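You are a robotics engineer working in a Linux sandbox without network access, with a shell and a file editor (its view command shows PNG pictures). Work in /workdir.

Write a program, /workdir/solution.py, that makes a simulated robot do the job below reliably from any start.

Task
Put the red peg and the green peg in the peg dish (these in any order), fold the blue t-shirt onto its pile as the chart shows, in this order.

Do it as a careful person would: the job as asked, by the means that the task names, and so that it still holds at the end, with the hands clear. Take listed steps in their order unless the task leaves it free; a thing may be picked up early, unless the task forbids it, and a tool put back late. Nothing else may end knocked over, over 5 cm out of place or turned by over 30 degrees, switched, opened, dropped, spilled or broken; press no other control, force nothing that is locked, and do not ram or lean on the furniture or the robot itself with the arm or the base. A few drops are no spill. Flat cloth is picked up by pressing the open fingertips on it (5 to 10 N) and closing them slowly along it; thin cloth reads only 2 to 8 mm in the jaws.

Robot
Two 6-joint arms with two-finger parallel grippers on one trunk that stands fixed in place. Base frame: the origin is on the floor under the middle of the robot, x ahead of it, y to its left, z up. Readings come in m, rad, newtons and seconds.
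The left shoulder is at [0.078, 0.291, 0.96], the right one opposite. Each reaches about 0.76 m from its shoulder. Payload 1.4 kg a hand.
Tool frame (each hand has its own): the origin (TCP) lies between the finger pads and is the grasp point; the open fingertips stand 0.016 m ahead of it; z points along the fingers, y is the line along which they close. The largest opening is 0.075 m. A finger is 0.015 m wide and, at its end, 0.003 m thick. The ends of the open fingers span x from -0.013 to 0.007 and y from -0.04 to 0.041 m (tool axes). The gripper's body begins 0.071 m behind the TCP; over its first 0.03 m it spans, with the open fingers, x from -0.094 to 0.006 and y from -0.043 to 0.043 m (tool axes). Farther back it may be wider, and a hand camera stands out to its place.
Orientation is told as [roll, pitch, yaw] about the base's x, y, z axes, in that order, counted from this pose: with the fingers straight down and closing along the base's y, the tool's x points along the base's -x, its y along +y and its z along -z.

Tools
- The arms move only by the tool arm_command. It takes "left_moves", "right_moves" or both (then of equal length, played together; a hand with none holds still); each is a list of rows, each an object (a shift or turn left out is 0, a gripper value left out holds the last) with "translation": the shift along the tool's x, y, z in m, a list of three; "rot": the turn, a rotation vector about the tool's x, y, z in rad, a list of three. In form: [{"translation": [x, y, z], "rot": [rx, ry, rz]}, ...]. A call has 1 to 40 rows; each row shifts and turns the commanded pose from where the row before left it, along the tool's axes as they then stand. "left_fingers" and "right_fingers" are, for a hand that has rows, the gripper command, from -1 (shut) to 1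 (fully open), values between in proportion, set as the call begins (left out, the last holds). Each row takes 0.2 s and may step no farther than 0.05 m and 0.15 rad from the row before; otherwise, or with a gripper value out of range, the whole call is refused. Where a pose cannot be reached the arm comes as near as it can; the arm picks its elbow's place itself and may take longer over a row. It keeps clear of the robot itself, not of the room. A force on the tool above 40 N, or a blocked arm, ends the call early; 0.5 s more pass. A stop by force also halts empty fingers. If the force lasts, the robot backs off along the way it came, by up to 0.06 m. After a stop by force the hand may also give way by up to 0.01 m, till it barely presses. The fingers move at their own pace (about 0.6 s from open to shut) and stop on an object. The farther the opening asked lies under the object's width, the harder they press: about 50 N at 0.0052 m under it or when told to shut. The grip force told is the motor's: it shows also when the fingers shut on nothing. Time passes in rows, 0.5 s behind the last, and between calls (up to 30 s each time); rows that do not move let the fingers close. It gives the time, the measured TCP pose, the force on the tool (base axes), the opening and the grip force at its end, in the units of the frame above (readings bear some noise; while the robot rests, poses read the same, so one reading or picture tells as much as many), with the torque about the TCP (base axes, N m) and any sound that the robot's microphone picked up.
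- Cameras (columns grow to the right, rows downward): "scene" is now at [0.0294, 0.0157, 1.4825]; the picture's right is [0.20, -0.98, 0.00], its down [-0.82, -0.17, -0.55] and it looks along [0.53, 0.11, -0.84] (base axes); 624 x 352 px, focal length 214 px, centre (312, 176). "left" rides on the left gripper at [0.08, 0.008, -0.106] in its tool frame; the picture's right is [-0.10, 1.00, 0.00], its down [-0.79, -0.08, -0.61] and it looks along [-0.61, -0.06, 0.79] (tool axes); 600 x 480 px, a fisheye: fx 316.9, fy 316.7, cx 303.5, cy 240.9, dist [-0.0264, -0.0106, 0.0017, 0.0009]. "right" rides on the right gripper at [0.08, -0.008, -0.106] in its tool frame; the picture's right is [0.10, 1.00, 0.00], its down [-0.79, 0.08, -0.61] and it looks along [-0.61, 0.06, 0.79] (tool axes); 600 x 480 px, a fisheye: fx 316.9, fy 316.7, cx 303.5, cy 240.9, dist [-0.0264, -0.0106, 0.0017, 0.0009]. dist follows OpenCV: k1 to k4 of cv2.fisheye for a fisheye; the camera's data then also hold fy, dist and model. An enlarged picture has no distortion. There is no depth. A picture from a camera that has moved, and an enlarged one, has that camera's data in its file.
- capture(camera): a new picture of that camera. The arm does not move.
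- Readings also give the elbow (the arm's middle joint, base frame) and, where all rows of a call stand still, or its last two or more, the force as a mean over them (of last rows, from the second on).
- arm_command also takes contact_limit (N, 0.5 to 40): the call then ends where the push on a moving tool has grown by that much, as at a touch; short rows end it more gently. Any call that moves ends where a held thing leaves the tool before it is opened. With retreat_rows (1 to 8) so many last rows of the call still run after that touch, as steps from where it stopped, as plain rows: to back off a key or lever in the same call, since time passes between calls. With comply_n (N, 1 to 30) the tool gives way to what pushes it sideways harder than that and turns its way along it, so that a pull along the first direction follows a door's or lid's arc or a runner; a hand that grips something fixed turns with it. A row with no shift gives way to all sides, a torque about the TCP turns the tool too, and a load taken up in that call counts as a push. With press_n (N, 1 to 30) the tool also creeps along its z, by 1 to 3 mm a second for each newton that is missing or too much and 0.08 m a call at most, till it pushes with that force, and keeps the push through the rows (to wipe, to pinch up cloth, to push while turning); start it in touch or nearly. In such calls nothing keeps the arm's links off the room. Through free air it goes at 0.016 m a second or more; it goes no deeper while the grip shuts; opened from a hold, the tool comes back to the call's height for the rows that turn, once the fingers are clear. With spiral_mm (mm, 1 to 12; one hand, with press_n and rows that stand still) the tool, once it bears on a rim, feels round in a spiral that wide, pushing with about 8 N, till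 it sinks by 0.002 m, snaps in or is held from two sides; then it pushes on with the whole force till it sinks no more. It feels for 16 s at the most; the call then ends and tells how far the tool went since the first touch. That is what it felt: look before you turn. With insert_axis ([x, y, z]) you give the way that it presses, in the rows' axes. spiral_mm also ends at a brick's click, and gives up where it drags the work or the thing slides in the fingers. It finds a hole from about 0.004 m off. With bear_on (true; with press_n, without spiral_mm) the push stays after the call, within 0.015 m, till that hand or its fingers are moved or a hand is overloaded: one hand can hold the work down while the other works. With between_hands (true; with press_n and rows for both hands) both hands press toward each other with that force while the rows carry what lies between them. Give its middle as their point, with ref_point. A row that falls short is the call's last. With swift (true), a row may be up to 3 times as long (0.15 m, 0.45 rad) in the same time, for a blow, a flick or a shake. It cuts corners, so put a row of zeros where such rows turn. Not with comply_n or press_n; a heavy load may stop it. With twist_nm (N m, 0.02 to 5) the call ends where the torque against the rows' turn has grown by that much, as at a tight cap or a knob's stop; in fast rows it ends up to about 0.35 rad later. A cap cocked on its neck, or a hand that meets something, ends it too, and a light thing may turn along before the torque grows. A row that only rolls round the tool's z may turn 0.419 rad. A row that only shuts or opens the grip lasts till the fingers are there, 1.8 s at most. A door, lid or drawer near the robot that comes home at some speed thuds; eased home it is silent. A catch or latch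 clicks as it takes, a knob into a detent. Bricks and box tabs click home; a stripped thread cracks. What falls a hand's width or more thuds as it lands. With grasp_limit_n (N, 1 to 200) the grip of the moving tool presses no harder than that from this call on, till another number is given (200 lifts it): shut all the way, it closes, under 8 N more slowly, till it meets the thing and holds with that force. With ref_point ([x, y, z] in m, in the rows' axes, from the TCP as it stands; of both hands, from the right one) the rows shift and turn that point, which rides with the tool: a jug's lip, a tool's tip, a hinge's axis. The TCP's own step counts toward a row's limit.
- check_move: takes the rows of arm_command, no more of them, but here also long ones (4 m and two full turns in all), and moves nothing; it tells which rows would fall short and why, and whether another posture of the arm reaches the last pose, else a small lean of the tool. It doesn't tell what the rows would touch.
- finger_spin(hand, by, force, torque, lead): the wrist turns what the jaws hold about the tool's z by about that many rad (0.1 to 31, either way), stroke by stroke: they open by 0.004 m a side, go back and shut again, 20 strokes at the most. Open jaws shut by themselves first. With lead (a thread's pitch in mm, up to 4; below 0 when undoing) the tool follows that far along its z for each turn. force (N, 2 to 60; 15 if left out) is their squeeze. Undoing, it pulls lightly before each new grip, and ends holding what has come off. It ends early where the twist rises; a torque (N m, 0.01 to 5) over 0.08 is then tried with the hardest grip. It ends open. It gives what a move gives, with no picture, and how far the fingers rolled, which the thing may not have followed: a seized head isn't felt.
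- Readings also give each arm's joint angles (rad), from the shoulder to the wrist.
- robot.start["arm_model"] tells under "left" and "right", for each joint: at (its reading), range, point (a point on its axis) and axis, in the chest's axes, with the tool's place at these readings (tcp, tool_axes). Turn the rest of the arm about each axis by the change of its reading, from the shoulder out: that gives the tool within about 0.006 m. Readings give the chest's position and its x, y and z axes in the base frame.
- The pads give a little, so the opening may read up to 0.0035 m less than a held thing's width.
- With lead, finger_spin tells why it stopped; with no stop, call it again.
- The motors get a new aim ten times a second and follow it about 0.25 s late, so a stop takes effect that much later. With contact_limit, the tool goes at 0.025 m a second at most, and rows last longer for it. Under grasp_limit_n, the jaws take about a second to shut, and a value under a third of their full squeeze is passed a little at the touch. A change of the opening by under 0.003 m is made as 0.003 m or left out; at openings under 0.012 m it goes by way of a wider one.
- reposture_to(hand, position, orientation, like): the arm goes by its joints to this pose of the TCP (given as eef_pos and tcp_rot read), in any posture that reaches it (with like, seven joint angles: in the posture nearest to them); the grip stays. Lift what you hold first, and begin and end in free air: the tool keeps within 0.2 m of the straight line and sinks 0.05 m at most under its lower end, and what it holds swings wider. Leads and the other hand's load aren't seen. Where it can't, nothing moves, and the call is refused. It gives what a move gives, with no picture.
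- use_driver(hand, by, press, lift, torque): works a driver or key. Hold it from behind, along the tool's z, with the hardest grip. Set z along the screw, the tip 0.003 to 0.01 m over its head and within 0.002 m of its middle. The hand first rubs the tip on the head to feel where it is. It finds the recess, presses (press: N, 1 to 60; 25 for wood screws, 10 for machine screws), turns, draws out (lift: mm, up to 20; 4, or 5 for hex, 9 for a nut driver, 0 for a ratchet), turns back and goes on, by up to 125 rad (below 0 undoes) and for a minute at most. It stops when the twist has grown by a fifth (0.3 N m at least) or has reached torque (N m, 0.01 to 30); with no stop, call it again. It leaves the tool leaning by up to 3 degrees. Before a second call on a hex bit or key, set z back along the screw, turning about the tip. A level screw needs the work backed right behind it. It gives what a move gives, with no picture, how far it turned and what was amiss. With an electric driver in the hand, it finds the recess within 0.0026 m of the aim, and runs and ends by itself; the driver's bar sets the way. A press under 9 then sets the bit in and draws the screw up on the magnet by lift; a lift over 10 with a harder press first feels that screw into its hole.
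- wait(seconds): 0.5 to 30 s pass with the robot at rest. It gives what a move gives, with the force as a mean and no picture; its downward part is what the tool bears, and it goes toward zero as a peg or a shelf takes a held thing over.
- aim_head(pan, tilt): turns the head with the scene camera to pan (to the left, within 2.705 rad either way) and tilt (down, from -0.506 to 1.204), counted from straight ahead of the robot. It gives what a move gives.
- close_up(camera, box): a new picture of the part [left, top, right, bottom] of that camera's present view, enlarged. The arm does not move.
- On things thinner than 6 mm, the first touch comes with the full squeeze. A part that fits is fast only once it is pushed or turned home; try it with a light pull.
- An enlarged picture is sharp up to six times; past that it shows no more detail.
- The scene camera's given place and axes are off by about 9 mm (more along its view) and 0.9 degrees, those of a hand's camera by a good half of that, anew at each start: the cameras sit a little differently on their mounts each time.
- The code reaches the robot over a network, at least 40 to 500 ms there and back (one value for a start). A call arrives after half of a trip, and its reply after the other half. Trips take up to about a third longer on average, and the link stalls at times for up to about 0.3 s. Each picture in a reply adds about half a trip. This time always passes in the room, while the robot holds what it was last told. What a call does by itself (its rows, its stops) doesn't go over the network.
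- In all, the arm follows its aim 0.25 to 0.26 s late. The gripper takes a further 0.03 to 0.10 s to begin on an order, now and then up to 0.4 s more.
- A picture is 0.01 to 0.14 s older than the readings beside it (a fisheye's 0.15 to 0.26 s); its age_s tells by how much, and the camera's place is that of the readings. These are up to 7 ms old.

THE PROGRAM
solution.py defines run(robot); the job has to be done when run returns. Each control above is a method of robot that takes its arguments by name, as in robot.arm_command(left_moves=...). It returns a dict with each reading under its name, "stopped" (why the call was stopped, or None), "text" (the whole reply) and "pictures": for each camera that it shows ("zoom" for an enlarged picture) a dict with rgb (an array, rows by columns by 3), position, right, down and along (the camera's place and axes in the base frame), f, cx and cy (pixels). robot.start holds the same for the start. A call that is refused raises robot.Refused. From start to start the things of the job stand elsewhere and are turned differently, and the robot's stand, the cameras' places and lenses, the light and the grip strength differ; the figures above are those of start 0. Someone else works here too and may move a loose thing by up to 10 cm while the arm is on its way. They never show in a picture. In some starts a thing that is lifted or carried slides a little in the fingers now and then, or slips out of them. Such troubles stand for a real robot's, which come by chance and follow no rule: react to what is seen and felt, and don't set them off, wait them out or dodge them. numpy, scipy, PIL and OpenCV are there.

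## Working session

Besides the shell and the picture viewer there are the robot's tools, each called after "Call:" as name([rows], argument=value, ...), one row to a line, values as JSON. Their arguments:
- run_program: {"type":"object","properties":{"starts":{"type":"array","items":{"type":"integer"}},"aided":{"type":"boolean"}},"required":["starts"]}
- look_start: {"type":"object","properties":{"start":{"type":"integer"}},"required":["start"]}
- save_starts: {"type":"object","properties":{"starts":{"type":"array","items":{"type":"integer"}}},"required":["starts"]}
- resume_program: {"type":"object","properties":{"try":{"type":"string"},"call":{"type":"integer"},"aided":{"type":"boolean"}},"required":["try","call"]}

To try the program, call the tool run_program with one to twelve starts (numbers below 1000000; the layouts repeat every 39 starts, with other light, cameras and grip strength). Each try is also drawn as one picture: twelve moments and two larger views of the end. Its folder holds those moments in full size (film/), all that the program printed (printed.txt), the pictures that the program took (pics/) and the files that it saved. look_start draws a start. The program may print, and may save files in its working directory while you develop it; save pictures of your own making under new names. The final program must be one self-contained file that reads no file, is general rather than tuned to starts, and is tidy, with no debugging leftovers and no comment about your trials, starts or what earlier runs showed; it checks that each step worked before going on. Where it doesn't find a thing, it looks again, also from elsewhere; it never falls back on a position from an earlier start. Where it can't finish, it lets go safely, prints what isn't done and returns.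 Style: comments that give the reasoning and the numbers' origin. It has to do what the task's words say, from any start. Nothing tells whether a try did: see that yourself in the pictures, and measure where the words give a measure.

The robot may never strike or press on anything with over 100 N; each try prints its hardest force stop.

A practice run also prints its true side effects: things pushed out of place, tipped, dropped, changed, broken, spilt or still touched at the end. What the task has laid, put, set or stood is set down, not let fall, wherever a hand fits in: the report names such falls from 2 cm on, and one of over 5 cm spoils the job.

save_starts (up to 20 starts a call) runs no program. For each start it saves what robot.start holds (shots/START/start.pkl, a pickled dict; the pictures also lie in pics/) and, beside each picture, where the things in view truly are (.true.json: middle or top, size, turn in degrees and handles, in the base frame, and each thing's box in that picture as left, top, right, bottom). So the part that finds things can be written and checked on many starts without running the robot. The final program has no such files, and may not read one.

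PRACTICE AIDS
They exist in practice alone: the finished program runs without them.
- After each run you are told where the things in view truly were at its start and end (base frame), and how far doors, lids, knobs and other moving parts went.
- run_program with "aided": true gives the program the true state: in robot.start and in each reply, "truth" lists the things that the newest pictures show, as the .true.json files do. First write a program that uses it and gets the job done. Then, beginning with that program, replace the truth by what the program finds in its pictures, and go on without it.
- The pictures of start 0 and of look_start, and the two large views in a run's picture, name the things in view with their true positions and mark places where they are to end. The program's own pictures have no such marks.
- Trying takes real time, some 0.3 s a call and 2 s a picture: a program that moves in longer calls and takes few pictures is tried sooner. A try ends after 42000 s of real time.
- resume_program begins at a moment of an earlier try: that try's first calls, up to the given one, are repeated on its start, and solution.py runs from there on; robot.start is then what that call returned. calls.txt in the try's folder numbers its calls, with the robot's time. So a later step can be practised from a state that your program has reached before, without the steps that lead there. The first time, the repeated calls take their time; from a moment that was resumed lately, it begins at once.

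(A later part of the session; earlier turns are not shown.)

```bash
cd /workdir && cat sim/emu.py sim/cloth.py sim/draw.py tools/mklay.py tools/load.py; nproc; free -g
```

```text
# local stand-in for the robot: soft arms, pegs, cloth, simple pictures
import numpy as np, cv2, json, os, sys, pickle, time
sys.path[:0] = ['/workdir/sim', '/workdir/tools']
from draw import *
import cloth, prog
from scipy.spatial.transform import Rotation as Rot
G = {}; prog.use(G, 'c'); forward, inverse, HANDS, DOWN, BOTH, STIFF = (G[k] for k in ('forward', 'inverse', 'HANDS', 'DOWN', 'BOTH', 'STIFFNESS'))
QLO = np.array([-2.583, -1.536, 0.035, -1.536, 0.035, -2.059]); QHI = np.array([3.019, 2.059, 3.054, 1.536, 3.107, 2.059])
def Rz(a): return Rot.from_euler('z', a).as_matrix()
LAYOUTS = pickle.load(open('/workdir/sim/layouts.pkl', 'rb')) if os.path.exists('/workdir/sim/layouts.pkl') else {}
class Emu:
    class Refused(Exception): pass
    def __init__(s, n, out=None, shirt='heap', live=True, **cp):
        s.L = L = pickle.loads(pickle.dumps(LAYOUTS[n % 39])); s.rg = rg = np.random.default_rng(n); s.out = out; s.n = 0; s.t = 0.0; s.live = live; s.awake = 0.0; s.wake = 0; s.notes = []
        s.st0 = pickle.load(open(f'/workdir/shots/{n % 39}/start.pkl', 'rb'))
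        s.cmd = [(np.array(s.st0[h + '_eef_pos']), Rot.from_euler('xyz', s.st0[h + '_tcp_rot']).as_matrix() @ DOWN) for h in HANDS]
        s.qc = np.array([inverse(h, *s.cmd[h]) for h in BOTH]); s.q = s.qc.copy(); s.qf = s.qc.copy(); s.ql = s.qc.copy()
        s.off = rg.normal(size=(2, 6)) * [0.005, 0.006, 0.008, 0.025, 0.025, 0.03]; s.sag = rg.normal(size=(2, 6, 6)) * 0.003
        s.lo = -np.array([5, 11, 18, 5, 9, 7]) * 1e-3 * rg.uniform(0.6, 1.3, (2, 6)); s.hi = np.array([4, 17, 7, 14, 6, 7]) * 1e-3 * rg.uniform(0.6, 1.3, (2, 6))
        s.w = np.full(2, 0.075); s.wc = s.w.copy(); s.F = np.zeros((2, 3)); s.hold = [None, None]; s.pan, s.tilt = s.st0['head pan, tilt']
        s.cerr = {c: (rg.normal(size=3) * (0.0055 if c == 'scene' else 0.003), Rot.from_rotvec(rg.normal(size=3) * (0.009 if c == 'scene' else 0.005)).as_matrix()) for c in ('scene', 'left', 'right')}
        s.pegs = [[np.r_[p[:2], 0.748], Rz(p[2])] for p in L['pegs']]
        s.cl = Cloth(**cp); s.setboxes(); c = L['heap']
        if isinstance(shirt, str):
            X = np.load('/workdir/sim/heap.npy'); s.cl.x[:, :3] = X @ Rz(c[2]).T + [c[0], c[1], 0]
        elif isinstance(shirt, tuple): s.cl.place(np.array(shirt[:2]), shirt[2], *shirt[3:]); s.cl.settle(0.2)
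        s.start = s.reply(); s.start['pictures'] = {c: s.picture(c) for c in ('scene', 'left', 'right')}; s.start['truth'] = s.truth()
    def setboxes(s):
        L = s.L; a, d = L['front']; u = np.array([np.cos(a), np.sin(a), 0]); s.table = (u * (d + 0.39) + [0, 0, 0.72], (0.78, 1.7, 0.04), a)
        s.pile = (np.r_[L['pile'][:2], 0.761], (0.189, 0.229, 0.042), L['pile'][2]); c = L['chart']; s.chart = (np.r_[np.array(c[:2]) + 0.05 * np.array([np.cos(c[2]), np.sin(c[2])]), 0.87], (0.02, 0.42, 0.26), c[2])
        s.cl.boxes([s.table, s.pile, (np.r_[L['dish'][:2], 0.755], (0.13, 0.12, 0.03), L['dish'][2]), s.chart, ((-0.1, 0, 0.885), (0.514, 0.82, 0.02), 0)])
    def true(s, q=None):
        q = s.q if q is None else q; return forward(BOTH, q + s.off + np.einsum('hij,hj->hi', s.sag, q - [0, .6, 1.6, .7, 1.57, 0]))
    def truth(s):
        X = s.cl.x[:, :3].astype(float)
        return [dict(name='blue t-shirt', centre=X.mean(0).round(3).tolist(), top_z=round(X[:, 2].max(), 3), own_corners=[X[KEY[k]].round(3).tolist() for k in ('H1', 'H2', 'S2', 'S1')], neck=((X[KEY['N1']] + X[KEY['N2']]) / 2).round(3).tolist())]
    def reply(s, stopped=None):
        p, R, _ = forward(BOTH, s.q); r = dict(t=round(s.t, 1), stopped=stopped, text=stopped or '', pictures={}); s.n += 1
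        for h, k in enumerate(HANDS):
            r[k + '_eef_pos'] = p[h].round(4).tolist(); r[k + '_tcp_rot'] = Rot.from_matrix(R[h] @ DOWN.T).as_euler('xyz').round(3).tolist()
            r[k + '_contact_force'] = (s.F[h] + s.rg.normal(size=3) * 1.5).round(1).tolist(); r[k + '_gripper_width'] = round(float(s.w[h]), 4)
        return r
    def inside(s, box, p, m=0.0): return np.all(abs(Rz(box[2]).T @ (p - box[0]))[:2] < np.array(box[1][:2]) / 2 + m)
    def floor(s, p): return 0.782 if s.inside(s.pile, p) else 0.74 if s.inside(s.table, p) else 0.0
    def say(s, m):
        if not s.notes or s.notes[-1][1] != m: s.notes.append((round(s.t, 1), m))
    def tick(s):
        dt = 0.05; s.t += dt; old = s.true(); s.ql += (s.qc - s.ql) * 0.3; s.qf = np.clip(s.qf, s.ql - s.hi, s.ql - s.lo); q = s.qf.copy(); s.F[:] = 0
        p, R, B = s.true(q); tip = p + 0.016 * R[..., 2]
        for h in BOTH:
            pen = s.floor(tip[h]) + 0.001 + 0.007 * abs(R[h, 2, 0]) - tip[h, 2]
            if pen > 0:
                z = forward(h, q[h] + 1e-4 * np.vstack([np.zeros(6), np.eye(6)]))[0][:, 2]; J = (z[1:] - z[0]) / 1e-4; f = pen / (J @ (J / STIFF)); q[h] += f * J / STIFF; s.F[h, 2] = f
                if s.floor(tip[h]) > 0.75 and f > 3: s.say('pressed on the pile')
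            if B[h, 2:, 2].min() - 0.018 < 0.738: s.say('body on the table')
            for b in B[h, :3]:
                if s.inside(s.chart, b, 0.01) and b[2] < 1.0: s.say('hit the chart')
        s.q = q; p, R, B = s.true(); w0 = s.w.copy(); A = []
        if G2['arm_gaps'](B[0], B[1]).min() < -0.004: s.say('arms meet')
        for h in BOTH:
            tip = p[h] + 0.016 * R[h, :, 2]; H = s.hold[h]
            if H is None and s.wc[h] < 0.005 and s.w[h] > 0.012: H = s.hold[h] = s.grab(h, p[h], R[h])
            s.w[h] += np.clip(max(s.wc[h], H['w'] if H else 0) - s.w[h], -0.125 * dt, 0.125 * dt)
            if H and s.wc[h] > 0.005 and s.w[h] > H['w'] + 0.004:
                if 'peg' in H:
                    g = s.pegs[H['peg']]; s.say(f'peg let go {1000 * (g[0][2] - 0.748):.0f} mm up'); g[0][2] = 0.75; g[1] = Rz(np.arctan2(g[1][1, 0], g[1][0, 0]))
                s.hold[h] = H = None
            if H and 'peg' in H: s.pegs[H['peg']] = [p[h] + R[h] @ H['p'], R[h] @ H['R']]
            if H and 'ai' in H:
                f = lambda w: np.clip((H['w0'] - w) / (H['w0'] - H['w']), 0, 1); loc = lambda k: H['a'] + (H['b'] - H['a']) * [k, k, np.sqrt(max(0, 1 - (1 - k) ** 2))]
                A.append((H['ai'], H['aw'], old[0][h] + loc(f(w0[h])) @ old[1][h].T, p[h] + loc(f(s.w[h])) @ R[h].T))
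        if A: s.wake = 12
        if s.wake and s.live:
            s.awake += dt
            if A:
                ai, aw, a0, a1 = (np.concatenate([a[k] for a in A]) for k in range(4)); a0, a1 = v4(a0), v4(a1); ai = np.ascontiguousarray(ai.ravel(), 'i'); aw = v4(aw)
                for k in range(5): s.cl.step(ai, aw, a0 + (a1 - a0) * np.float32(k / 5), a0 + (a1 - a0) * np.float32((k + 1) / 5))
            else: s.cl.settle(dt)
            s.wake -= 1 if s.cl.vmax < 0.05 else 0.3; s.wake = max(s.wake, 0)
            if len(A) == 2:
                uv = [UV[a[0]].mean((0, 1)) for a in A]; d = np.linalg.norm(p[0] + 0.012 * R[0, :, 2] - p[1] - 0.012 * R[1, :, 2]); over = d - (np.linalg.norm(uv[0] - uv[1]) - 0.02)
                if over > 0: u = (p[1] - p[0]) / d; s.F[0] += u * over * 250; s.F[1] -= u * over * 250
                if over > 0.05: s.say('overstretched')
        if s.out and s.wake and round(s.t * 20) % 20 == 0 and os.environ.get('FILM'): cv2.imwrite(f'{s.out}/film_{s.t:05.0f}.png', s.render(look(np.array([1.1, -0.5, 1.35]), (0.38, 0, 0.85), 480, 480, 360), 480, 360, chart=False)[..., ::-1])
    def grab(s, h, p, R):
        for k, (c, Q) in enumerate(s.pegs):
            d = R.T @ (c - p)
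            u = R.T @ Q[:, 0]; e = d + u * np.clip(-(d - [0, 0, 0.008]) @ u, -0.03, 0.03)
            if abs(e[1]) < s.w[h] / 2 - 0.004 and abs(e[0]) < 0.01 and -0.02 < e[2] < 0.02:
                d[1] = 0; return dict(peg=k, p=d, R=R.T @ Q, w=0.016)
        tip = p + 0.016 * R[:, 2]; w = s.w[h]; us = np.linspace(-0.5, 0.5, 9) * w
        if tip[2] > s.floor(tip) + 0.012: return None
        on = [u for u in us if s.cl.hits(tip + u * R[:, 1])]
        if len(on) < 3 or s.F[h, 2] < 1.5: s.say('pinch missed'); return None
        ai, aw, a, b, nl = [], [], [], [], []; span = on[-1] - on[0]
        for f in (-1, -0.45, 0.45, 1):
            for dx in (-0.004, 0.004):
                o = tip + ((on[0] + on[-1]) / 2 + f * span * 0.48) * R[:, 1] + dx * R[:, 0]; hit = s.cl.hits(o); nl.append(len(hit))
                for j, (t, wt, z) in enumerate(hit):
                    ai.append(T[t]); aw.append([*wt, 0.35]); a.append(R.T @ (np.r_[o[:2], z] - p)); b.append([dx, np.sign(f) * (j + 0.55) * s.cl.th, 0.016 - 0.003 - (1 - abs(f)) * span / 2])
        return dict(ai=np.array(ai), aw=np.array(aw), a=np.array(a), b=np.array(b), w0=w, w=min(0.0016 * np.mean(nl), 0.011))
    def arm_command(s, **kw):
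        k = 3 if kw.get('swift') else 1; n = max(len(kw.get(h + '_moves', [])) for h in HANDS); assert 1 <= n <= 40; s.idle(0.2)
        for h, name in enumerate(HANDS):
            if name + '_fingers' in kw: assert -1 <= kw[name + '_fingers'] <= 1; s.wc[h] = (kw[name + '_fingers'] + 1) * 0.0375
        for i in range(n):
            q0 = s.qc.copy(); q1 = q0.copy()
            for h, name in enumerate(HANDS):
                if name + '_moves' not in kw: continue
                r = kw[name + '_moves'][i]; assert np.linalg.norm(r['translation']) <= 0.05 * k and np.linalg.norm(r['rot']) <= 0.15 * k, r
                p, R = s.cmd[h]; s.cmd[h] = (p + R @ r['translation'], R @ Rot.from_rotvec(r['rot']).as_matrix()); q1[h] = np.clip(inverse(h, *s.cmd[h]), QLO, QHI)
                e = forward(h, q1[h])
                if np.linalg.norm(e[0] - s.cmd[h][0]) > 0.002 or abs(e[1] - s.cmd[h][1]).max() > 0.02: s.say('out of reach')
            for j in range(4): s.qc = q0 + (q1 - q0) * (j + 1) / 4; s.tick()
        s.idle(0.5)
        while n == 1 and any(abs(max(s.wc[h], s.hold[h]['w'] if s.hold[h] else 0) - s.w[h]) > 1e-4 for h in BOTH): s.tick()
        return s.reply()
    def idle(s, t):
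        for _ in range(round(t * 20)): s.tick()
    def wait(s, seconds): s.idle(seconds); return s.reply()
    def aim_head(s, pan, tilt): s.pan, s.tilt = pan, tilt; s.idle(1); return s.reply()
    def reposture_to(s, hand, position, orientation, like=None):
        h = HANDS.index(hand); s.cmd[h] = (np.array(position), Rot.from_euler('xyz', orientation).as_matrix() @ DOWN); s.qc[h] = inverse(h, *s.cmd[h]); s.idle(2); return s.reply()
    def render(s, c, W, H, chart=True):
        cv = Canvas(c, W, H); L = s.L; I = np.eye(3)
        cv.box(s.table[0], s.table[1], Rz(s.table[2]), (222, 190, 150), 0.04); cv.box(s.pile[0], s.pile[1], Rz(s.pile[2]), None, 0.02, 10)
        if chart:
            R = Rz(s.chart[2]) @ Rot.from_euler('y', 0.35).as_matrix(); cv.box(s.chart[0], (0.003, 0.42, 0.275), R, (400, 400, 400))
            for k in range(9): cv.box(s.chart[0] + R @ [-0.003, 0, 0.026 * (k - 4)], (0.002, 0.36, 0.003), R, (150, 150, 150))
        d = np.r_[L['dish'][:2], 0.742]; R = Rz(L['dish'][2]); Y = (215, 195, 35); cv.box(d, (0.13, 0.12, 0.004), R, Y)
        for g in (-1, 1): cv.box(d + R @ [0.063 * g, 0, 0.013], (0.004, 0.12, 0.03), R, Y); cv.box(d + R @ [0, 0.058 * g, 0.013], (0.13, 0.004, 0.03), R, Y)
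        for (p, R), col in zip(s.pegs, [(170, 30, 25), (40, 130, 35)]): cv.box(p, (0.072, 0.017, 0.016), R, col)
        D = (42, 42, 44); cv.box(np.array([-0.1, 0, 0.885]), (0.514, 0.82, 0.02), I, D); P, RR, B = s.true()
        for h in BOTH:
            p, R = P[h], RR[h]; cv.box(p + R @ [-0.044, 0, -0.086], (0.1, 0.09, 0.03), R, D, 0.015); cv.box(p + R @ [-0.044, 0, -0.15], (0.06, 0.06, 0.1), R, D, 0.02)
            for g in (-1, 1):
                y = s.w[h] / 2; V = np.array([[x, g * (y + dy), z] for z, xs, t in ((0.016, (-0.005, 0.005), 0.003), (-0.071, (-0.06, 0.005), 0.035)) for x in xs for dy in (0, t)])
                cv.add(p + V @ R.T, np.array([[0, 1, 3], [0, 3, 2], [0, 1, 5], [0, 5, 4], [2, 3, 7], [2, 7, 6], [0, 2, 6], [0, 6, 4], [1, 3, 7], [1, 7, 5]]), np.tile(D, (8, 1)))
            for a, b, col in ((G['WAIST'][h], B[h, -5], (235, 235, 235)), (B[h, -5], B[h, -1], (235, 235, 235)), (B[h, -1], B[h, 10], D)):
                u = (b - a) / np.linalg.norm(b - a); v = np.cross(u, [0.01, 0.02, 1]); v /= np.linalg.norm(v); cv.box((a + b) / 2, (np.linalg.norm(b - a) + 0.04, 0.07, 0.07), np.array([u, v, np.cross(u, v)]).T, col)
        cv.cloth(s.cl.x); return cv.image()
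    def picture(s, cam, box=None):
        if cam == 'scene':
            a = np.array([np.cos(s.pan) * np.cos(s.tilt), np.sin(s.pan) * np.cos(s.tilt), -np.sin(s.tilt)]); r = np.array([np.sin(s.pan), -np.cos(s.pan), 0]); W, H = 624, 352
            c = dict(position=np.array([0.03, 0.0, 1.482]), along=a, right=r, down=np.cross(a, r), f=s.st0['pictures']['scene']['f'], cx=312., cy=176.); t = dict(c)
            if box is not None:
                k = min(W / (box[2] - box[0]), H / (box[3] - box[1])); c.update(f=c['f'] * k, cx=(c['cx'] - (box[0] + box[2]) / 2) * k + W / 2, cy=(c['cy'] - (box[1] + box[3]) / 2) * k + H / 2); t = dict(c)
            t['position'] = c['position'] + s.cerr[cam][0]
            for k in ('along', 'right', 'down'): t[k] = s.cerr[cam][1] @ c[k]
        else:
            h = HANDS.index(cam); c0 = s.st0['pictures'][cam]; W, H = 600, 480; c = {k: v for k, v in c0.items() if k != 'rgb'}; t = dict(c)
            p0, R0 = np.array(s.st0[cam + '_eef_pos']), Rot.from_euler('xyz', s.st0[cam + '_tcp_rot']).as_matrix() @ DOWN
            for o, (p, R, _), e in ((c, forward(BOTH, s.q), (0, np.eye(3))), (t, s.true(), s.cerr[cam])):
                o['position'] = p[h] + R[h] @ (R0.T @ (c0['position'] - p0) + e[0])
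                for k in ('along', 'right', 'down'): o[k] = R[h] @ e[1] @ R0.T @ c0[k]
        c['rgb'] = np.clip(cv2.GaussianBlur(s.render(t, W, H), (0, 0), 0.6) + s.rg.normal(size=(H, W, 3)) * 2, 0, 255).astype(np.uint8)
        if s.out: cv2.imwrite(f"{s.out}/{s.n:03d}_{cam if box is None else 'zoom'}.png", c['rgb'][..., ::-1])
        return c
    def capture(s, camera): s.idle(0.3); s.n += 1; r = dict(text='', stopped=None); r['pictures'] = {camera: s.picture(camera)}; r['truth'] = s.truth(); return r
    def close_up(s, camera, box): s.idle(0.3); s.n += 1; r = dict(text='', stopped=None); r['pictures'] = {'zoom': s.picture(camera, box)}; r['truth'] = s.truth(); return r
G2 = {}; prog.use(G2, 'c')
if __name__ == '__main__':
    src = open(os.environ.get('SOL', '/workdir/solution.py')).read()
    for n in map(int, sys.argv[1:]):
        out = f'/tmp/emu/{n}'; os.system(f'rm -rf {out}; mkdir -p {out}'); os.chdir(out); t = time.time()
        e = Emu(n, out, **eval(os.environ.get('EMU', '{}'))); g = {'EMU': e}; exec(compile(src, 'solution.py', 'exec'), g); g['run'](e); e.idle(1); e.capture('scene')
        log = open('log.txt').read() if os.path.exists('log.txt') else ''
        print(n, f't={e.t:.0f} awake {e.awake:.0f} calls {e.n} real {time.time() - t:.0f}', e.notes, 'pegs', [int(1000 * np.linalg.norm(p[0][:2] - e.L['dish'][:2])) for p in e.pegs], log[log.index('Traceback'):][-int(os.environ.get('TB', 400)):] if 'Traceback' in log else '', flush=True)
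import numpy as np, cv2, os, sys
from scipy.spatial import Delaunay
sys.path.insert(0, os.path.dirname(__file__)); import jit
HM = 0.0135
K = jit.build(open(os.path.dirname(os.path.abspath(__file__)) + '/kern.src').read(), HMESH=HM)
PAT = dict(H=(0.155, 0.0), A=(0.155, 0.28), L=(0.18, 0.262), S=(0.225, 0.345), P=(0.14, 0.40), N=(0.055, 0.43))
def seg(P):
    out = []
    for a, b in zip(P[:-1], P[1:]):
        a, b = np.array(a), np.array(b); n = max(1, round(np.linalg.norm(b - a) / HM)); out += [a + (b - a) * k / n for k in range(n)]
    return out + [np.array(P[-1])]
def mesh():
    p = PAT; mir = lambda L: [q * [-1, 1] for q in L]
    s1, s2 = seg([p['H'], p['A'], p['L']]), seg([p['S'], p['P'], p['N']])
    seam = s1 + s2 + mir(s1) + mir(s2); UV = list(seam); T = []; lay = []; side = [0] * len(seam); H = []
    for k, dip in enumerate((0.05, 0.018)):
        a = np.linspace(0, np.pi, 13 if k == 0 else 10)[1:-1]
        neck = list(np.stack([p['N'][0] * np.cos(a), p['N'][1] - dip * np.sin(a)], 1)); cuff = seg([p['L'], p['S']])[1:-1]; hem = seg([np.array(p['H']) * [-1, 1], p['H']])[1:-1]
        ring = np.array(s1 + cuff + s2 + neck + mir(s1 + cuff + s2)[::-1] + hem); r = (ring * 1000).astype('f')
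        g = np.array([((i + 0.5 * (j % 2)) * HM, j * HM * 0.866) for i in range(-60, 60) for j in range(-60, 60)]); an = (0.0, np.pi / 2)[k]
        g = g @ np.array([[np.cos(an), np.sin(an)], [-np.sin(an), np.cos(an)]]) + [0, 0.2]
        g = [q for q in g if cv2.pointPolygonTest(r, tuple(q * 1000), True) > HM * 550]
        own = cuff + mir(cuff) + neck + hem + g; ids = np.r_[np.arange(len(seam)), len(UV) + np.arange(len(own))]; UV += own; side += [1 - 2 * k] * len(own)
        for it in range(6):
            Q = np.array(UV)[ids]; t = Delaunay(Q).simplices
            ar = (lambda u, w: u[:, 0] * w[:, 1] - u[:, 1] * w[:, 0])(Q[t[:, 1]] - Q[t[:, 0]], Q[t[:, 2]] - Q[t[:, 0]])
            t = t[np.array([cv2.pointPolygonTest(r, tuple(Q[u].mean(0) * 1000), True) > 0.5 for u in t]) & (abs(ar) > 1e-6)]
            if it < 5:
                S = np.zeros_like(Q); c = np.zeros(len(Q))
                for j in range(3): np.add.at(S, t[:, j], Q[t].mean(1)); np.add.at(c, t[:, j], 1)
                for j in range(len(Q) - len(g), len(Q)): UV[ids[j]] = S[j] / c[j]
        t = ids[t]; t = t if k == 0 else t[:, ::-1]; T += list(t); lay += [k] * len(t); D = {}
        for u in t:
            for j in range(3): D[u[j], u[(j + 1) % 3]] = u[(j + 2) % 3]
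        H += [(a, b, c, D[b, a]) for (a, b), c in D.items() if a < b and (b, a) in D]
    T = np.array(T, 'i'); E = np.unique(np.sort(np.r_[T[:, :2], T[:, 1:], T[:, ::2]], 1), axis=0)
    E = E[np.random.default_rng(0).permutation(len(E))]
    return np.array(UV), T, np.ascontiguousarray(E, 'i'), np.array(H, 'i'), np.array(side), np.array(lay)
UV, T, E, H, SIDE, LAY = mesh()
def clusters(P):
    def split(ix):
        if len(ix) <= 16: return [np.r_[ix, np.repeat(ix[:1], 16 - len(ix))]]
        o = ix[np.argsort(P[ix, np.argmax(np.ptp(P[ix], axis=0))], kind='stable')]; h = (len(ix) + 15) // 16 // 2 * 16
        return split(o[:h]) + split(o[h:])
    return np.concatenate(split(np.arange(len(P)))).astype('i')
_P = np.c_[UV, (SIDE > 0) * 0.1]; VC = clusters(_P); _c = clusters(np.c_[UV[E].mean(1), (SIDE[E].max(1) > 0) * 0.1]); EC = E[_c].copy()
EO = np.full((len(E), 2), -1, 'i'); _ix = {tuple(e): k for k, e in enumerate(E)}
for _t in T:
    for _j in range(3): _k = _ix[tuple(sorted((_t[_j], _t[(_j + 1) % 3])))]; EO[_k, int(EO[_k, 0] >= 0)] = _t[(_j + 2) % 3]
EO = EO[_c].copy()
KEY = {k + s: int(np.argmin(np.linalg.norm(UV - np.array(q) * [m, 1], axis=1))) for k, q in PAT.items() for s, m in (('1', -1), ('2', 1))}
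def v4(a): a = np.atleast_2d(a); o = np.zeros((len(a), 4), 'f'); o[:, :a.shape[1]] = a; return o
class Cloth:
    icm = 15.0; due = 0; loose = False; th = 0.0018; mu = 0.5; mut = 0.5; Lb = 0.011; yld = 0.35; air = 0.7; ks = 150.0; rho = 0.16
    def __init__(s, **kw):
        s.__dict__.update(kw); n = s.n = len(UV)
        s.x = v4(np.c_[UV, SIDE * s.th * 0.55]); s.v = np.zeros_like(s.x); s.xo = s.v.copy(); s.acc = s.v.copy()
        s.L0 = np.linalg.norm(UV[E[:, 0]] - UV[E[:, 1]], axis=1).astype('f'); s.rest = np.zeros(len(H), 'f')
        s.mass = s.rho * HM * HM * 0.866; s.cap = 120000
        s.P = np.zeros(len(VC) * 4, 'f'); s.Q = np.zeros(len(EC) * 8, 'f'); s.pb = np.full(96 * 16, 99, 'f'); s.qb = np.full(96 * 64, 99, 'f')
        s.ci = np.zeros(4 * s.cap, 'i'); s.cw = np.zeros((s.cap, 4), 'f'); s.cn = s.cw.copy(); s.boxes([((0.5, 0, 0.72), (3, 3, 0.04), 0)]); s.grips = {}; s.deep = np.zeros(s.cap, 'i'); s.uv = v4(np.c_[UV, SIDE]); s.vn = s.v.copy(); s.hk = np.zeros(1 << 19, 'i'); s.hv = np.zeros((1 << 19, 4), 'f'); s.tick = s.cnt = 0; s.mark = np.zeros(n, 'i'); s.G = s.v.copy()
    def boxes(s, B):
        r = 0.006
        s.box = np.array([q for c, z, a in B for q in ([*c, r + 0.001], [*(np.array(z) / 2 - r), 0], [np.cos(a), np.sin(a), 0, 0])], 'f'); s.push = np.zeros((len(B), 4), 'f')
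    def place(s, xy, ang, down=True, z=0.7425):
        m = -1 if down else 1; c, n = np.cos(ang - np.pi / 2), np.sin(ang - np.pi / 2)
        s.x[:, :2] = (UV * [m, 1] - [0, 0.215]) @ np.array([[c, n], [-n, c]]) + xy; s.x[:, 2] = z + m * SIDE * s.th * 0.55; s.v[:] = 0; s.rest[:] = 0
    def hits(s, xy):
        """(triangle, weights, z) of every layer over a point of the table, lowest first."""
        X = s.x[T][:, :, :3].astype(float); a, b, c = X[:, 0], X[:, 1], X[:, 2]; cr = lambda u, w: u[:, 0] * w[:, 1] - u[:, 1] * w[:, 0]
        A = cr(b - a, c - a); A = np.where(abs(A) < 1e-9, 1e-9, A); p = xy[:2] - a[:, :2]; wb = cr(p, c - a) / A; wc = cr(b - a, p) / A; wa = 1 - wb - wc
        return sorted([(k, np.array([wa[k], wb[k], wc[k]]), wa[k] * a[k, 2] + wb[k] * b[k, 2] + wc[k] * c[k, 2]) for k in np.flatnonzero((wa >= 0) & (wb >= 0) & (wc >= 0))], key=lambda h: h[2])
    def step(s, ai=None, aw=None, a0=None, a1=None):
        """10 ms"""
        if ai is None: ai = np.zeros(3, 'i'); aw = a0 = a1 = np.zeros((0, 4), 'f')
        kb = s.rho * 9.81 * s.Lb**3 * 1.155; dt = 0.01 / 12; al = 1 / (2 + s.mass / (s.ks * dt * dt))
        for k in range(3):
            s.due -= 1
            if s.due <= 0:
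                s.vmax = K.fastest(s.n, s.v); s.due = int(np.clip(0.9 / (s.vmax + 0.05), 1, 4)); s.tick += 1
                s.m = K.detect(s.x, s.v, len(T), T, len(VC) // 16, VC, len(EC) // 16, EC, s.th, s.due * 0.004, s.P, s.Q, s.pb, s.qb, s.ci, s.cw, s.cn, s.cap)
                if s.tick % (2 if s.cnt else 12) == 0: s.cnt = K.tangles(s.n, s.x, len(T), T, len(EC) // 16, EC, EO, s.Q, s.qb, s.mark, s.G)
                K.normals(s.n, s.x, len(T), T, s.vn); s.flips = K.sides(s.m, s.ci, s.cw, s.cn, s.x, s.uv, s.vn, s.hk, s.hv, s.tick, s.th, s.deep)
                if s.cnt and s.loose: s.m = K.drop(s.m, s.ci, s.cw, s.cn, s.mark, s.deep)
            K.forces(s.n, s.x, s.v, s.acc, len(H), H, s.rest, kb, s.yld, kb * 0.003, len(T), T, s.air, s.mass)
            if s.cnt: s.acc += s.G * s.icm
            K.substeps(4, dt, s.n, s.x, s.v, s.xo, s.acc, len(E), E, s.L0, al, s.m, s.ci, s.cw, s.cn, s.th, s.mu, len(aw), ai, aw, a0 + (a1 - a0) * np.float32(k / 3), a0 + (a1 - a0) * np.float32((k + 1) / 3), len(s.box) // 3, s.box, s.push, s.mut, s.deep)
    def settle(s, t):
        for _ in range(round(t * 100)): s.step()
    def carry(s, ids, way, times):
        """simple test drive: vertices ids follow the waypoints"""
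        ai = np.repeat(np.array(ids, 'i'), 3); aw = v4([[1, 0, 0, 1]] * len(ids)); p = s.x[ids].copy()
        for q, t in zip(way, times):
            q = v4(q); n = round(t * 100)
            for k in range(n): s.step(ai, aw, p + (q - p) * np.float32(k / n), p + (q - p) * np.float32((k + 1) / n))
            p = q
import numpy as np, cv2, sys
sys.path.insert(0, '/workdir/src')
from cloth import *
import cloth
def proj(c, P):
    d = P - c['position']; x, y, z = d @ c['right'], d @ c['down'], d @ c['along']
    if c.get('model') == 'fisheye':
        r = np.hypot(x, y) + 1e-12; t = np.arctan2(r, z); k = c['dist']; td = t * (1 + k[0] * t**2 + k[1] * t**4 + k[2] * t**6 + k[3] * t**8)
        return v4(np.c_[c['cx'] + c['f'] * td * x / r, c['cy'] + c['fy'] * td * y / r, np.where(t < 1.5, np.linalg.norm(d, axis=1), -1)])
    zz = np.maximum(z, 1e-3)
    return v4(np.c_[c['cx'] + c['f'] * x / zz, c['cy'] + c['f'] * y / zz, z])
def texture():
    t = np.zeros((2, 460, 500, 3), np.uint8); t[:] = (62, 112, 178); px = lambda x, y: (int(250 + x * 1000), int(y * 1000))
    cv2.circle(t[0], px(0, 0.33), 22, (235, 205, 70), -1)
    for a in np.arange(12) * np.pi / 6: cv2.line(t[0], px(.028 * np.cos(a), .33 + .028 * np.sin(a)), px(.04 * np.cos(a), .33 + .04 * np.sin(a)), (225, 200, 90), 2)
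    for k in range(3):
        x = np.linspace(-.07, .07, 30); cv2.polylines(t[0], [np.array([px(u, .232 + .016 * k + .008 * np.sin(u * 50 + 2 * k)) for u in x])], False, (215, 215, 220), 5)
    for k, dip in enumerate((50, 18)):
        cv2.line(t[k], px(-.2, .016), px(.2, .016), (50, 92, 150), 2); cv2.ellipse(t[k], px(0, .43), (61, dip + 6), 0, 0, 360, (50, 92, 152), 13)
    return t
TEX = texture(); LIGHT = np.array([-0.3, 0.25, 0.92])
class Canvas:
    def __init__(s, c, W, H):
        s.c, s.W, s.H = c, W, H; s.z = np.full(W * H, 9, 'f'); s.o = np.zeros((W * H, 4), 'f'); s.id = np.zeros(W * H, 'i')
    def add(s, P, Tr, col, base=2): K.raster(len(Tr), np.ascontiguousarray(Tr, 'i'), proj(s.c, P), v4(col), s.W, s.H, s.z, s.o, s.id, base)
    def cloth(s, X):
        X = X[:, :3].astype(float)
        for k in (0, 1):
            t = T[LAY == k]; n = np.cross(X[t[:, 1]] - X[t[:, 0]], X[t[:, 2]] - X[t[:, 0]]); N = np.zeros_like(X)
            for j in range(3): np.add.at(N, t[:, j], n)
            N /= np.linalg.norm(N, axis=1, keepdims=True) + 1e-12; N *= np.sign(np.sum(N * (s.c['position'] - X), 1))[:, None]
            s.add(X, t, np.c_[UV, 0.55 + 0.5 * np.clip(N @ LIGHT, -0.3, 1)], 10 + 2 * k)
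    def box(s, c, size, R, col, step=0.03, base=2):
        for k in range(3):
            i, j = (k + 1) % 3, (k + 2) % 3; a, b = (np.linspace(-size[u] / 2, size[u] / 2, int(size[u] / step) + 2) for u in (i, j)); A, B = (g.ravel() for g in np.meshgrid(a, b, indexing='ij'))
            ix = np.arange(len(A)).reshape(len(a), len(b)); q = ix[:-1, :-1].ravel(); m = len(b); Tr = np.r_[np.c_[q, q + 1, q + m], np.c_[q + 1, q + m + 1, q + m]]
            for g in (-1, 1):
                o = c + R[:, k] * g * size[k] / 2
                if (s.c['position'] - o) @ R[:, k] * g <= 0: continue
                P = o + A[:, None] * R[:, i] + B[:, None] * R[:, j]; sh = 0.62 + 0.4 * max(LIGHT @ R[:, k] * g, -0.2)
                if base == 10: s.add(P, Tr, np.c_[-(P - c) @ R[:, 0], 0.32 + (P - c) @ R[:, 1], np.full(len(P), sh)], 10)
                else: s.add(P, Tr, np.tile(np.array(col) * sh, (len(P), 1)))
    def image(s):
        o = s.o[:, :3].copy(); o[s.id == 0] = (150, 145, 130); m = s.id >= 10; u = s.o[m]
        o[m] = TEX[(s.id[m] - 10) // 2, np.clip(u[:, 1] * 1000, 0, 459).astype(int), np.clip(250 + u[:, 0] * 1000, 0, 499).astype(int)] * u[:, 2:3]
        z = s.z.reshape(s.H, s.W); r = s.c['f'] / 200; ao = np.clip((z - cv2.erode(z, np.ones((3, 3)))) * 60 - 0.15, 0, 1) ; ao = cv2.GaussianBlur(ao, (0, 0), max(0.7, r * 0.4))
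        return np.clip(o.reshape(s.H, s.W, 3) * (1 - 0.8 * ao[..., None]), 0, 255).astype(np.uint8)
def look(pos, at, f, W, H):
    a = np.array(at, float) - pos; a /= np.linalg.norm(a); r = np.cross(a, [0.01, 0, 1.0]); r /= np.linalg.norm(r)
    return dict(position=np.array(pos, float), along=a, right=r, down=np.cross(a, r), f=f, cx=W / 2, cy=H / 2)
def quick(cl, pos=(0.03, 0, 1.48), at=(0.45, 0, 0.8), f=420, W=360, H=300):
    c = Canvas(look(pos, at, f, W, H), W, H)
    for k in range(len(cl.box) // 3):
        C, S, U = cl.box[3 * k:3 * k + 3, :3]; c.box(C.astype(float), np.minimum(2 * (S + 0.006), 1.5), np.array([U, [-U[1], U[0], 0], [0, 0, 1]]).T, (222, 186, 130) if k == 0 else (140, 150, 140), 0.1)
    c.cloth(cl.x); return c.image()[..., ::-1]
import sys,pickle,os; sys.path.insert(0,'/workdir/tools'); from prog import *; use(globals(),'f')
out={}; F=clear()
for d in sorted(glob.glob('/workdir/runs/01[0-3]_*')):
    g=sorted(glob.glob(d+'/pics/*_scene.png'))
    if len(g)>1: F.setdefault(int(d.split('start')[1])%39,g[1])
for n,f in F.items():
    v=View(load(f)); cl=find_cloths(v); dish=find_dish(v); th=np.any(cl+[dish],0); depth=find_front(v,th); chart=find_chart(v,th,depth)
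    g=np.array([depth[1,0]-depth[0,0],depth[0,1]-depth[0,0]])/CELL; L=dict(front=(bearing(g),MAP_ORIGIN@g-depth[0,0]))
    T=[t for t in things(n) if 'centre' in t]
    for p in glob.glob(f'/workdir/runs/*_start{n}/truth.pkl'): T+=[t for t in pickle.load(open(p,'rb')) or [] if 'centre' in t]
    get=lambda name:next(([*t['centre'][:2],np.radians(t['yaw'])] for t in T if t['name']==name),None)
    L['dish']=get('peg dish') or [*rectangle(dish)[0],rectangle(dish)[2]]; L['pile']=get('folded blue t-shirt') or ([0.17,-0.65,np.radians(-140)] if n==29 else [*(rectangle(cl[-1])[0]*0.95),wrap(rectangle(cl[-1])[2],np.pi)-np.pi/2])
    t=next(t for t in T if t['name']=='blue t-shirt'); L['heap']=[*t['centre'][:2],bearing(np.array(t['neck'])-t['centre'])]
    L['pegs']=[]
    for c in ('red','green'):
        r=find_peg(v,c,(depth>0)&(length(MAP_POINTS)<0.85)); L['pegs'].append([*r[0],r[1]])
    h=cv2.convexHull(MAP_POINTS[chart].astype('f')); h=cv2.approxPolyDP(h,0.02,True)[:,0]; e=np.roll(h,-1,0)-h; m=h+e/2; k=np.argmin(m@g+(length(e)<0.25)); nn=unit(across(e[k])); nn*=np.sign(nn@g); L['chart']=[*m[k],bearing(nn)]
    out[n]=L
    if len(sys.argv)>1: print(n,{k:np.round(np.array(a,float),2).tolist() for k,a in L.items()})
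pickle.dump(out,open('/workdir/sim/layouts.pkl','wb')); print(sorted(out))
import json, glob, numpy as np, cv2, sys
sys.path.insert(0,'/workdir/src')
def load(f):
    c=json.load(open(f[:-4]+'.json'))
    for k in ('position','right','down','along','dist'):
        if k in c: c[k]=np.array(c[k])
    c['rgb']=cv2.imread(f)[...,::-1].copy()
    return c
2
               total        used        free      shared  buff/cache   available
Mem:               3           0           3           0           0           3
Swap:              0           0           0
```

```bash
cd /workdir && ls runs; tail -n 12 runs/011_start27/log.txt; grep -n "!!" runs/011_start32/log.txt | cut -c1-260 | head -20; grep -n "!!" runs/011_start22/log.txt | cut -c1-260 | head -20
```

```text
003_start6
004_start6
005_start0
005_start12
005_start16
005_start17
005_start21
005_start22
005_start23
005_start29
005_start3
005_start33
005_start36
005_start8
006_start2
006_start25
006_start4
006_start5
006_start6
006_start8
007_start2
007_start25
007_start32
007_start38
007_start4
007_start5
008_start1
008_start10
008_start14
008_start15
008_start7
008_start9
009_start1
009_start10
009_start14
009_start15
009_start7
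009_start9
010_start11
010_start13
010_start18
010_start19
010_start2
010_start20
010_start24
010_start25
010_start26
010_start4
010_start5
010_start6
011_start20
011_start22
011_start27
011_start28
011_start30
011_start31
011_start32
011_start34
011_start35
011_start37
011_start38
011_start8
      !! stops so far: 1, the hardest at 40 N
   # lag mm [-0.  7.  3.] mrad [  2.   8.   6.  22. -19.  -4.]
 42 t=None cpu 0.0 real 1 capture camera=scene
   # PEGS DONE
 43 t=54.1 cpu 0.3 real 3 reposture_to hand=right position=[0.26000000000000006, -0.42, 1.04] orientation=[0.0, -0.20000000000000018, -1.05]
      !! stops so far: 1, the hardest at 40 N
   # [ 0.26 -0.42  1.04] [ 0.261 -0.419  1.039]
   # transit fault -0.0
 44 t=55.1 cpu 0.0 real 2 arm_command right_moves=2 swift=True
      r p=[ 0.161 -0.475  1.043] F=[1.0, -1.5, 1.4] w=0.0317
      !! stops so far: 1, the hardest at 40 N
   # lag mm [ 2. -6.  2.] mrad [  1. -15.  19.   5.  -9.  -0.]
13:      !! left hand out of reach, approached as far as the arm can: row 8 (row 8: the arm would meet the robot's body; short by 0.009 m and 0.035 rad)
59:      !! right hand out of reach, approached as far as the arm can: row 10 (row 10: the arm would meet the robot's body; short by 0.035 m and 0.105 rad)
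70:      !! stops so far: 1
71:      !! stopped in row 8 (left hand): the arm was blocked (arm near the robot's body); the commanded pose is now the measured one
79:      !! left hand out of reach, approached as far as the arm can: row 5 (row 5: the arm would meet the robot's body; short by 0.017 m and 0.017 rad)
80:      !! stops so far: 1
84:      !! stops so far: 1
88:      !! stops so far: 1
92:      !! stops so far: 1
97:      !! stops so far: 1
102:      !! stops so far: 1
108:      !! stops so far: 1
115:      !! stops so far: 1
120:      !! stops so far: 2
121:      !! stopped in row 8 (left hand): the arm was blocked (arm near the robot's body); the commanded pose is now the measured one
129:      !! left hand out of reach, approached as far as the arm can: row 6 (row 6: the arm would meet the robot's body; short by 0.019 m and 0.0 rad)
130:      !! stops so far: 2
134:      !! stops so far: 2
138:      !! stops so far: 2
142:      !! stops so far: 2
20:      !! stops so far: 1, the hardest at 40 N
21:      !! stopped in row 4 (left hand): the force on the tool passed its limit at 40 N (the readings are from after the stop); the commanded pose is now the measured one
25:      !! stops so far: 1, the hardest at 40 N
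29:      !! stops so far: 1, the hardest at 40 N
34:      !! stops so far: 1, the hardest at 40 N
39:      !! stops so far: 1, the hardest at 40 N
46:      !! stops so far: 1, the hardest at 40 N
50:      !! stops so far: 1, the hardest at 40 N
55:      !! stops so far: 1, the hardest at 40 N
60:      !! stops so far: 1, the hardest at 40 N
66:      !! stops so far: 1, the hardest at 40 N
73:      !! stops so far: 1, the hardest at 40 N
80:      !! left hand out of reach, approached as far as the arm can: row 3 (row 3: the arm would meet the robot's body; short by 0.015 m and 0.0 rad)
81:      !! stops so far: 1, the hardest at 40 N
85:      !! stops so far: 1, the hardest at 40 N
89:      !! stops so far: 1, the hardest at 40 N
93:      !! stops so far: 1, the hardest at 40 N
98:      !! stops so far: 1, the hardest at 40 N
103:      !! stops so far: 1, the hardest at 40 N
109:      !! stops so far: 1, the hardest at 40 N
```

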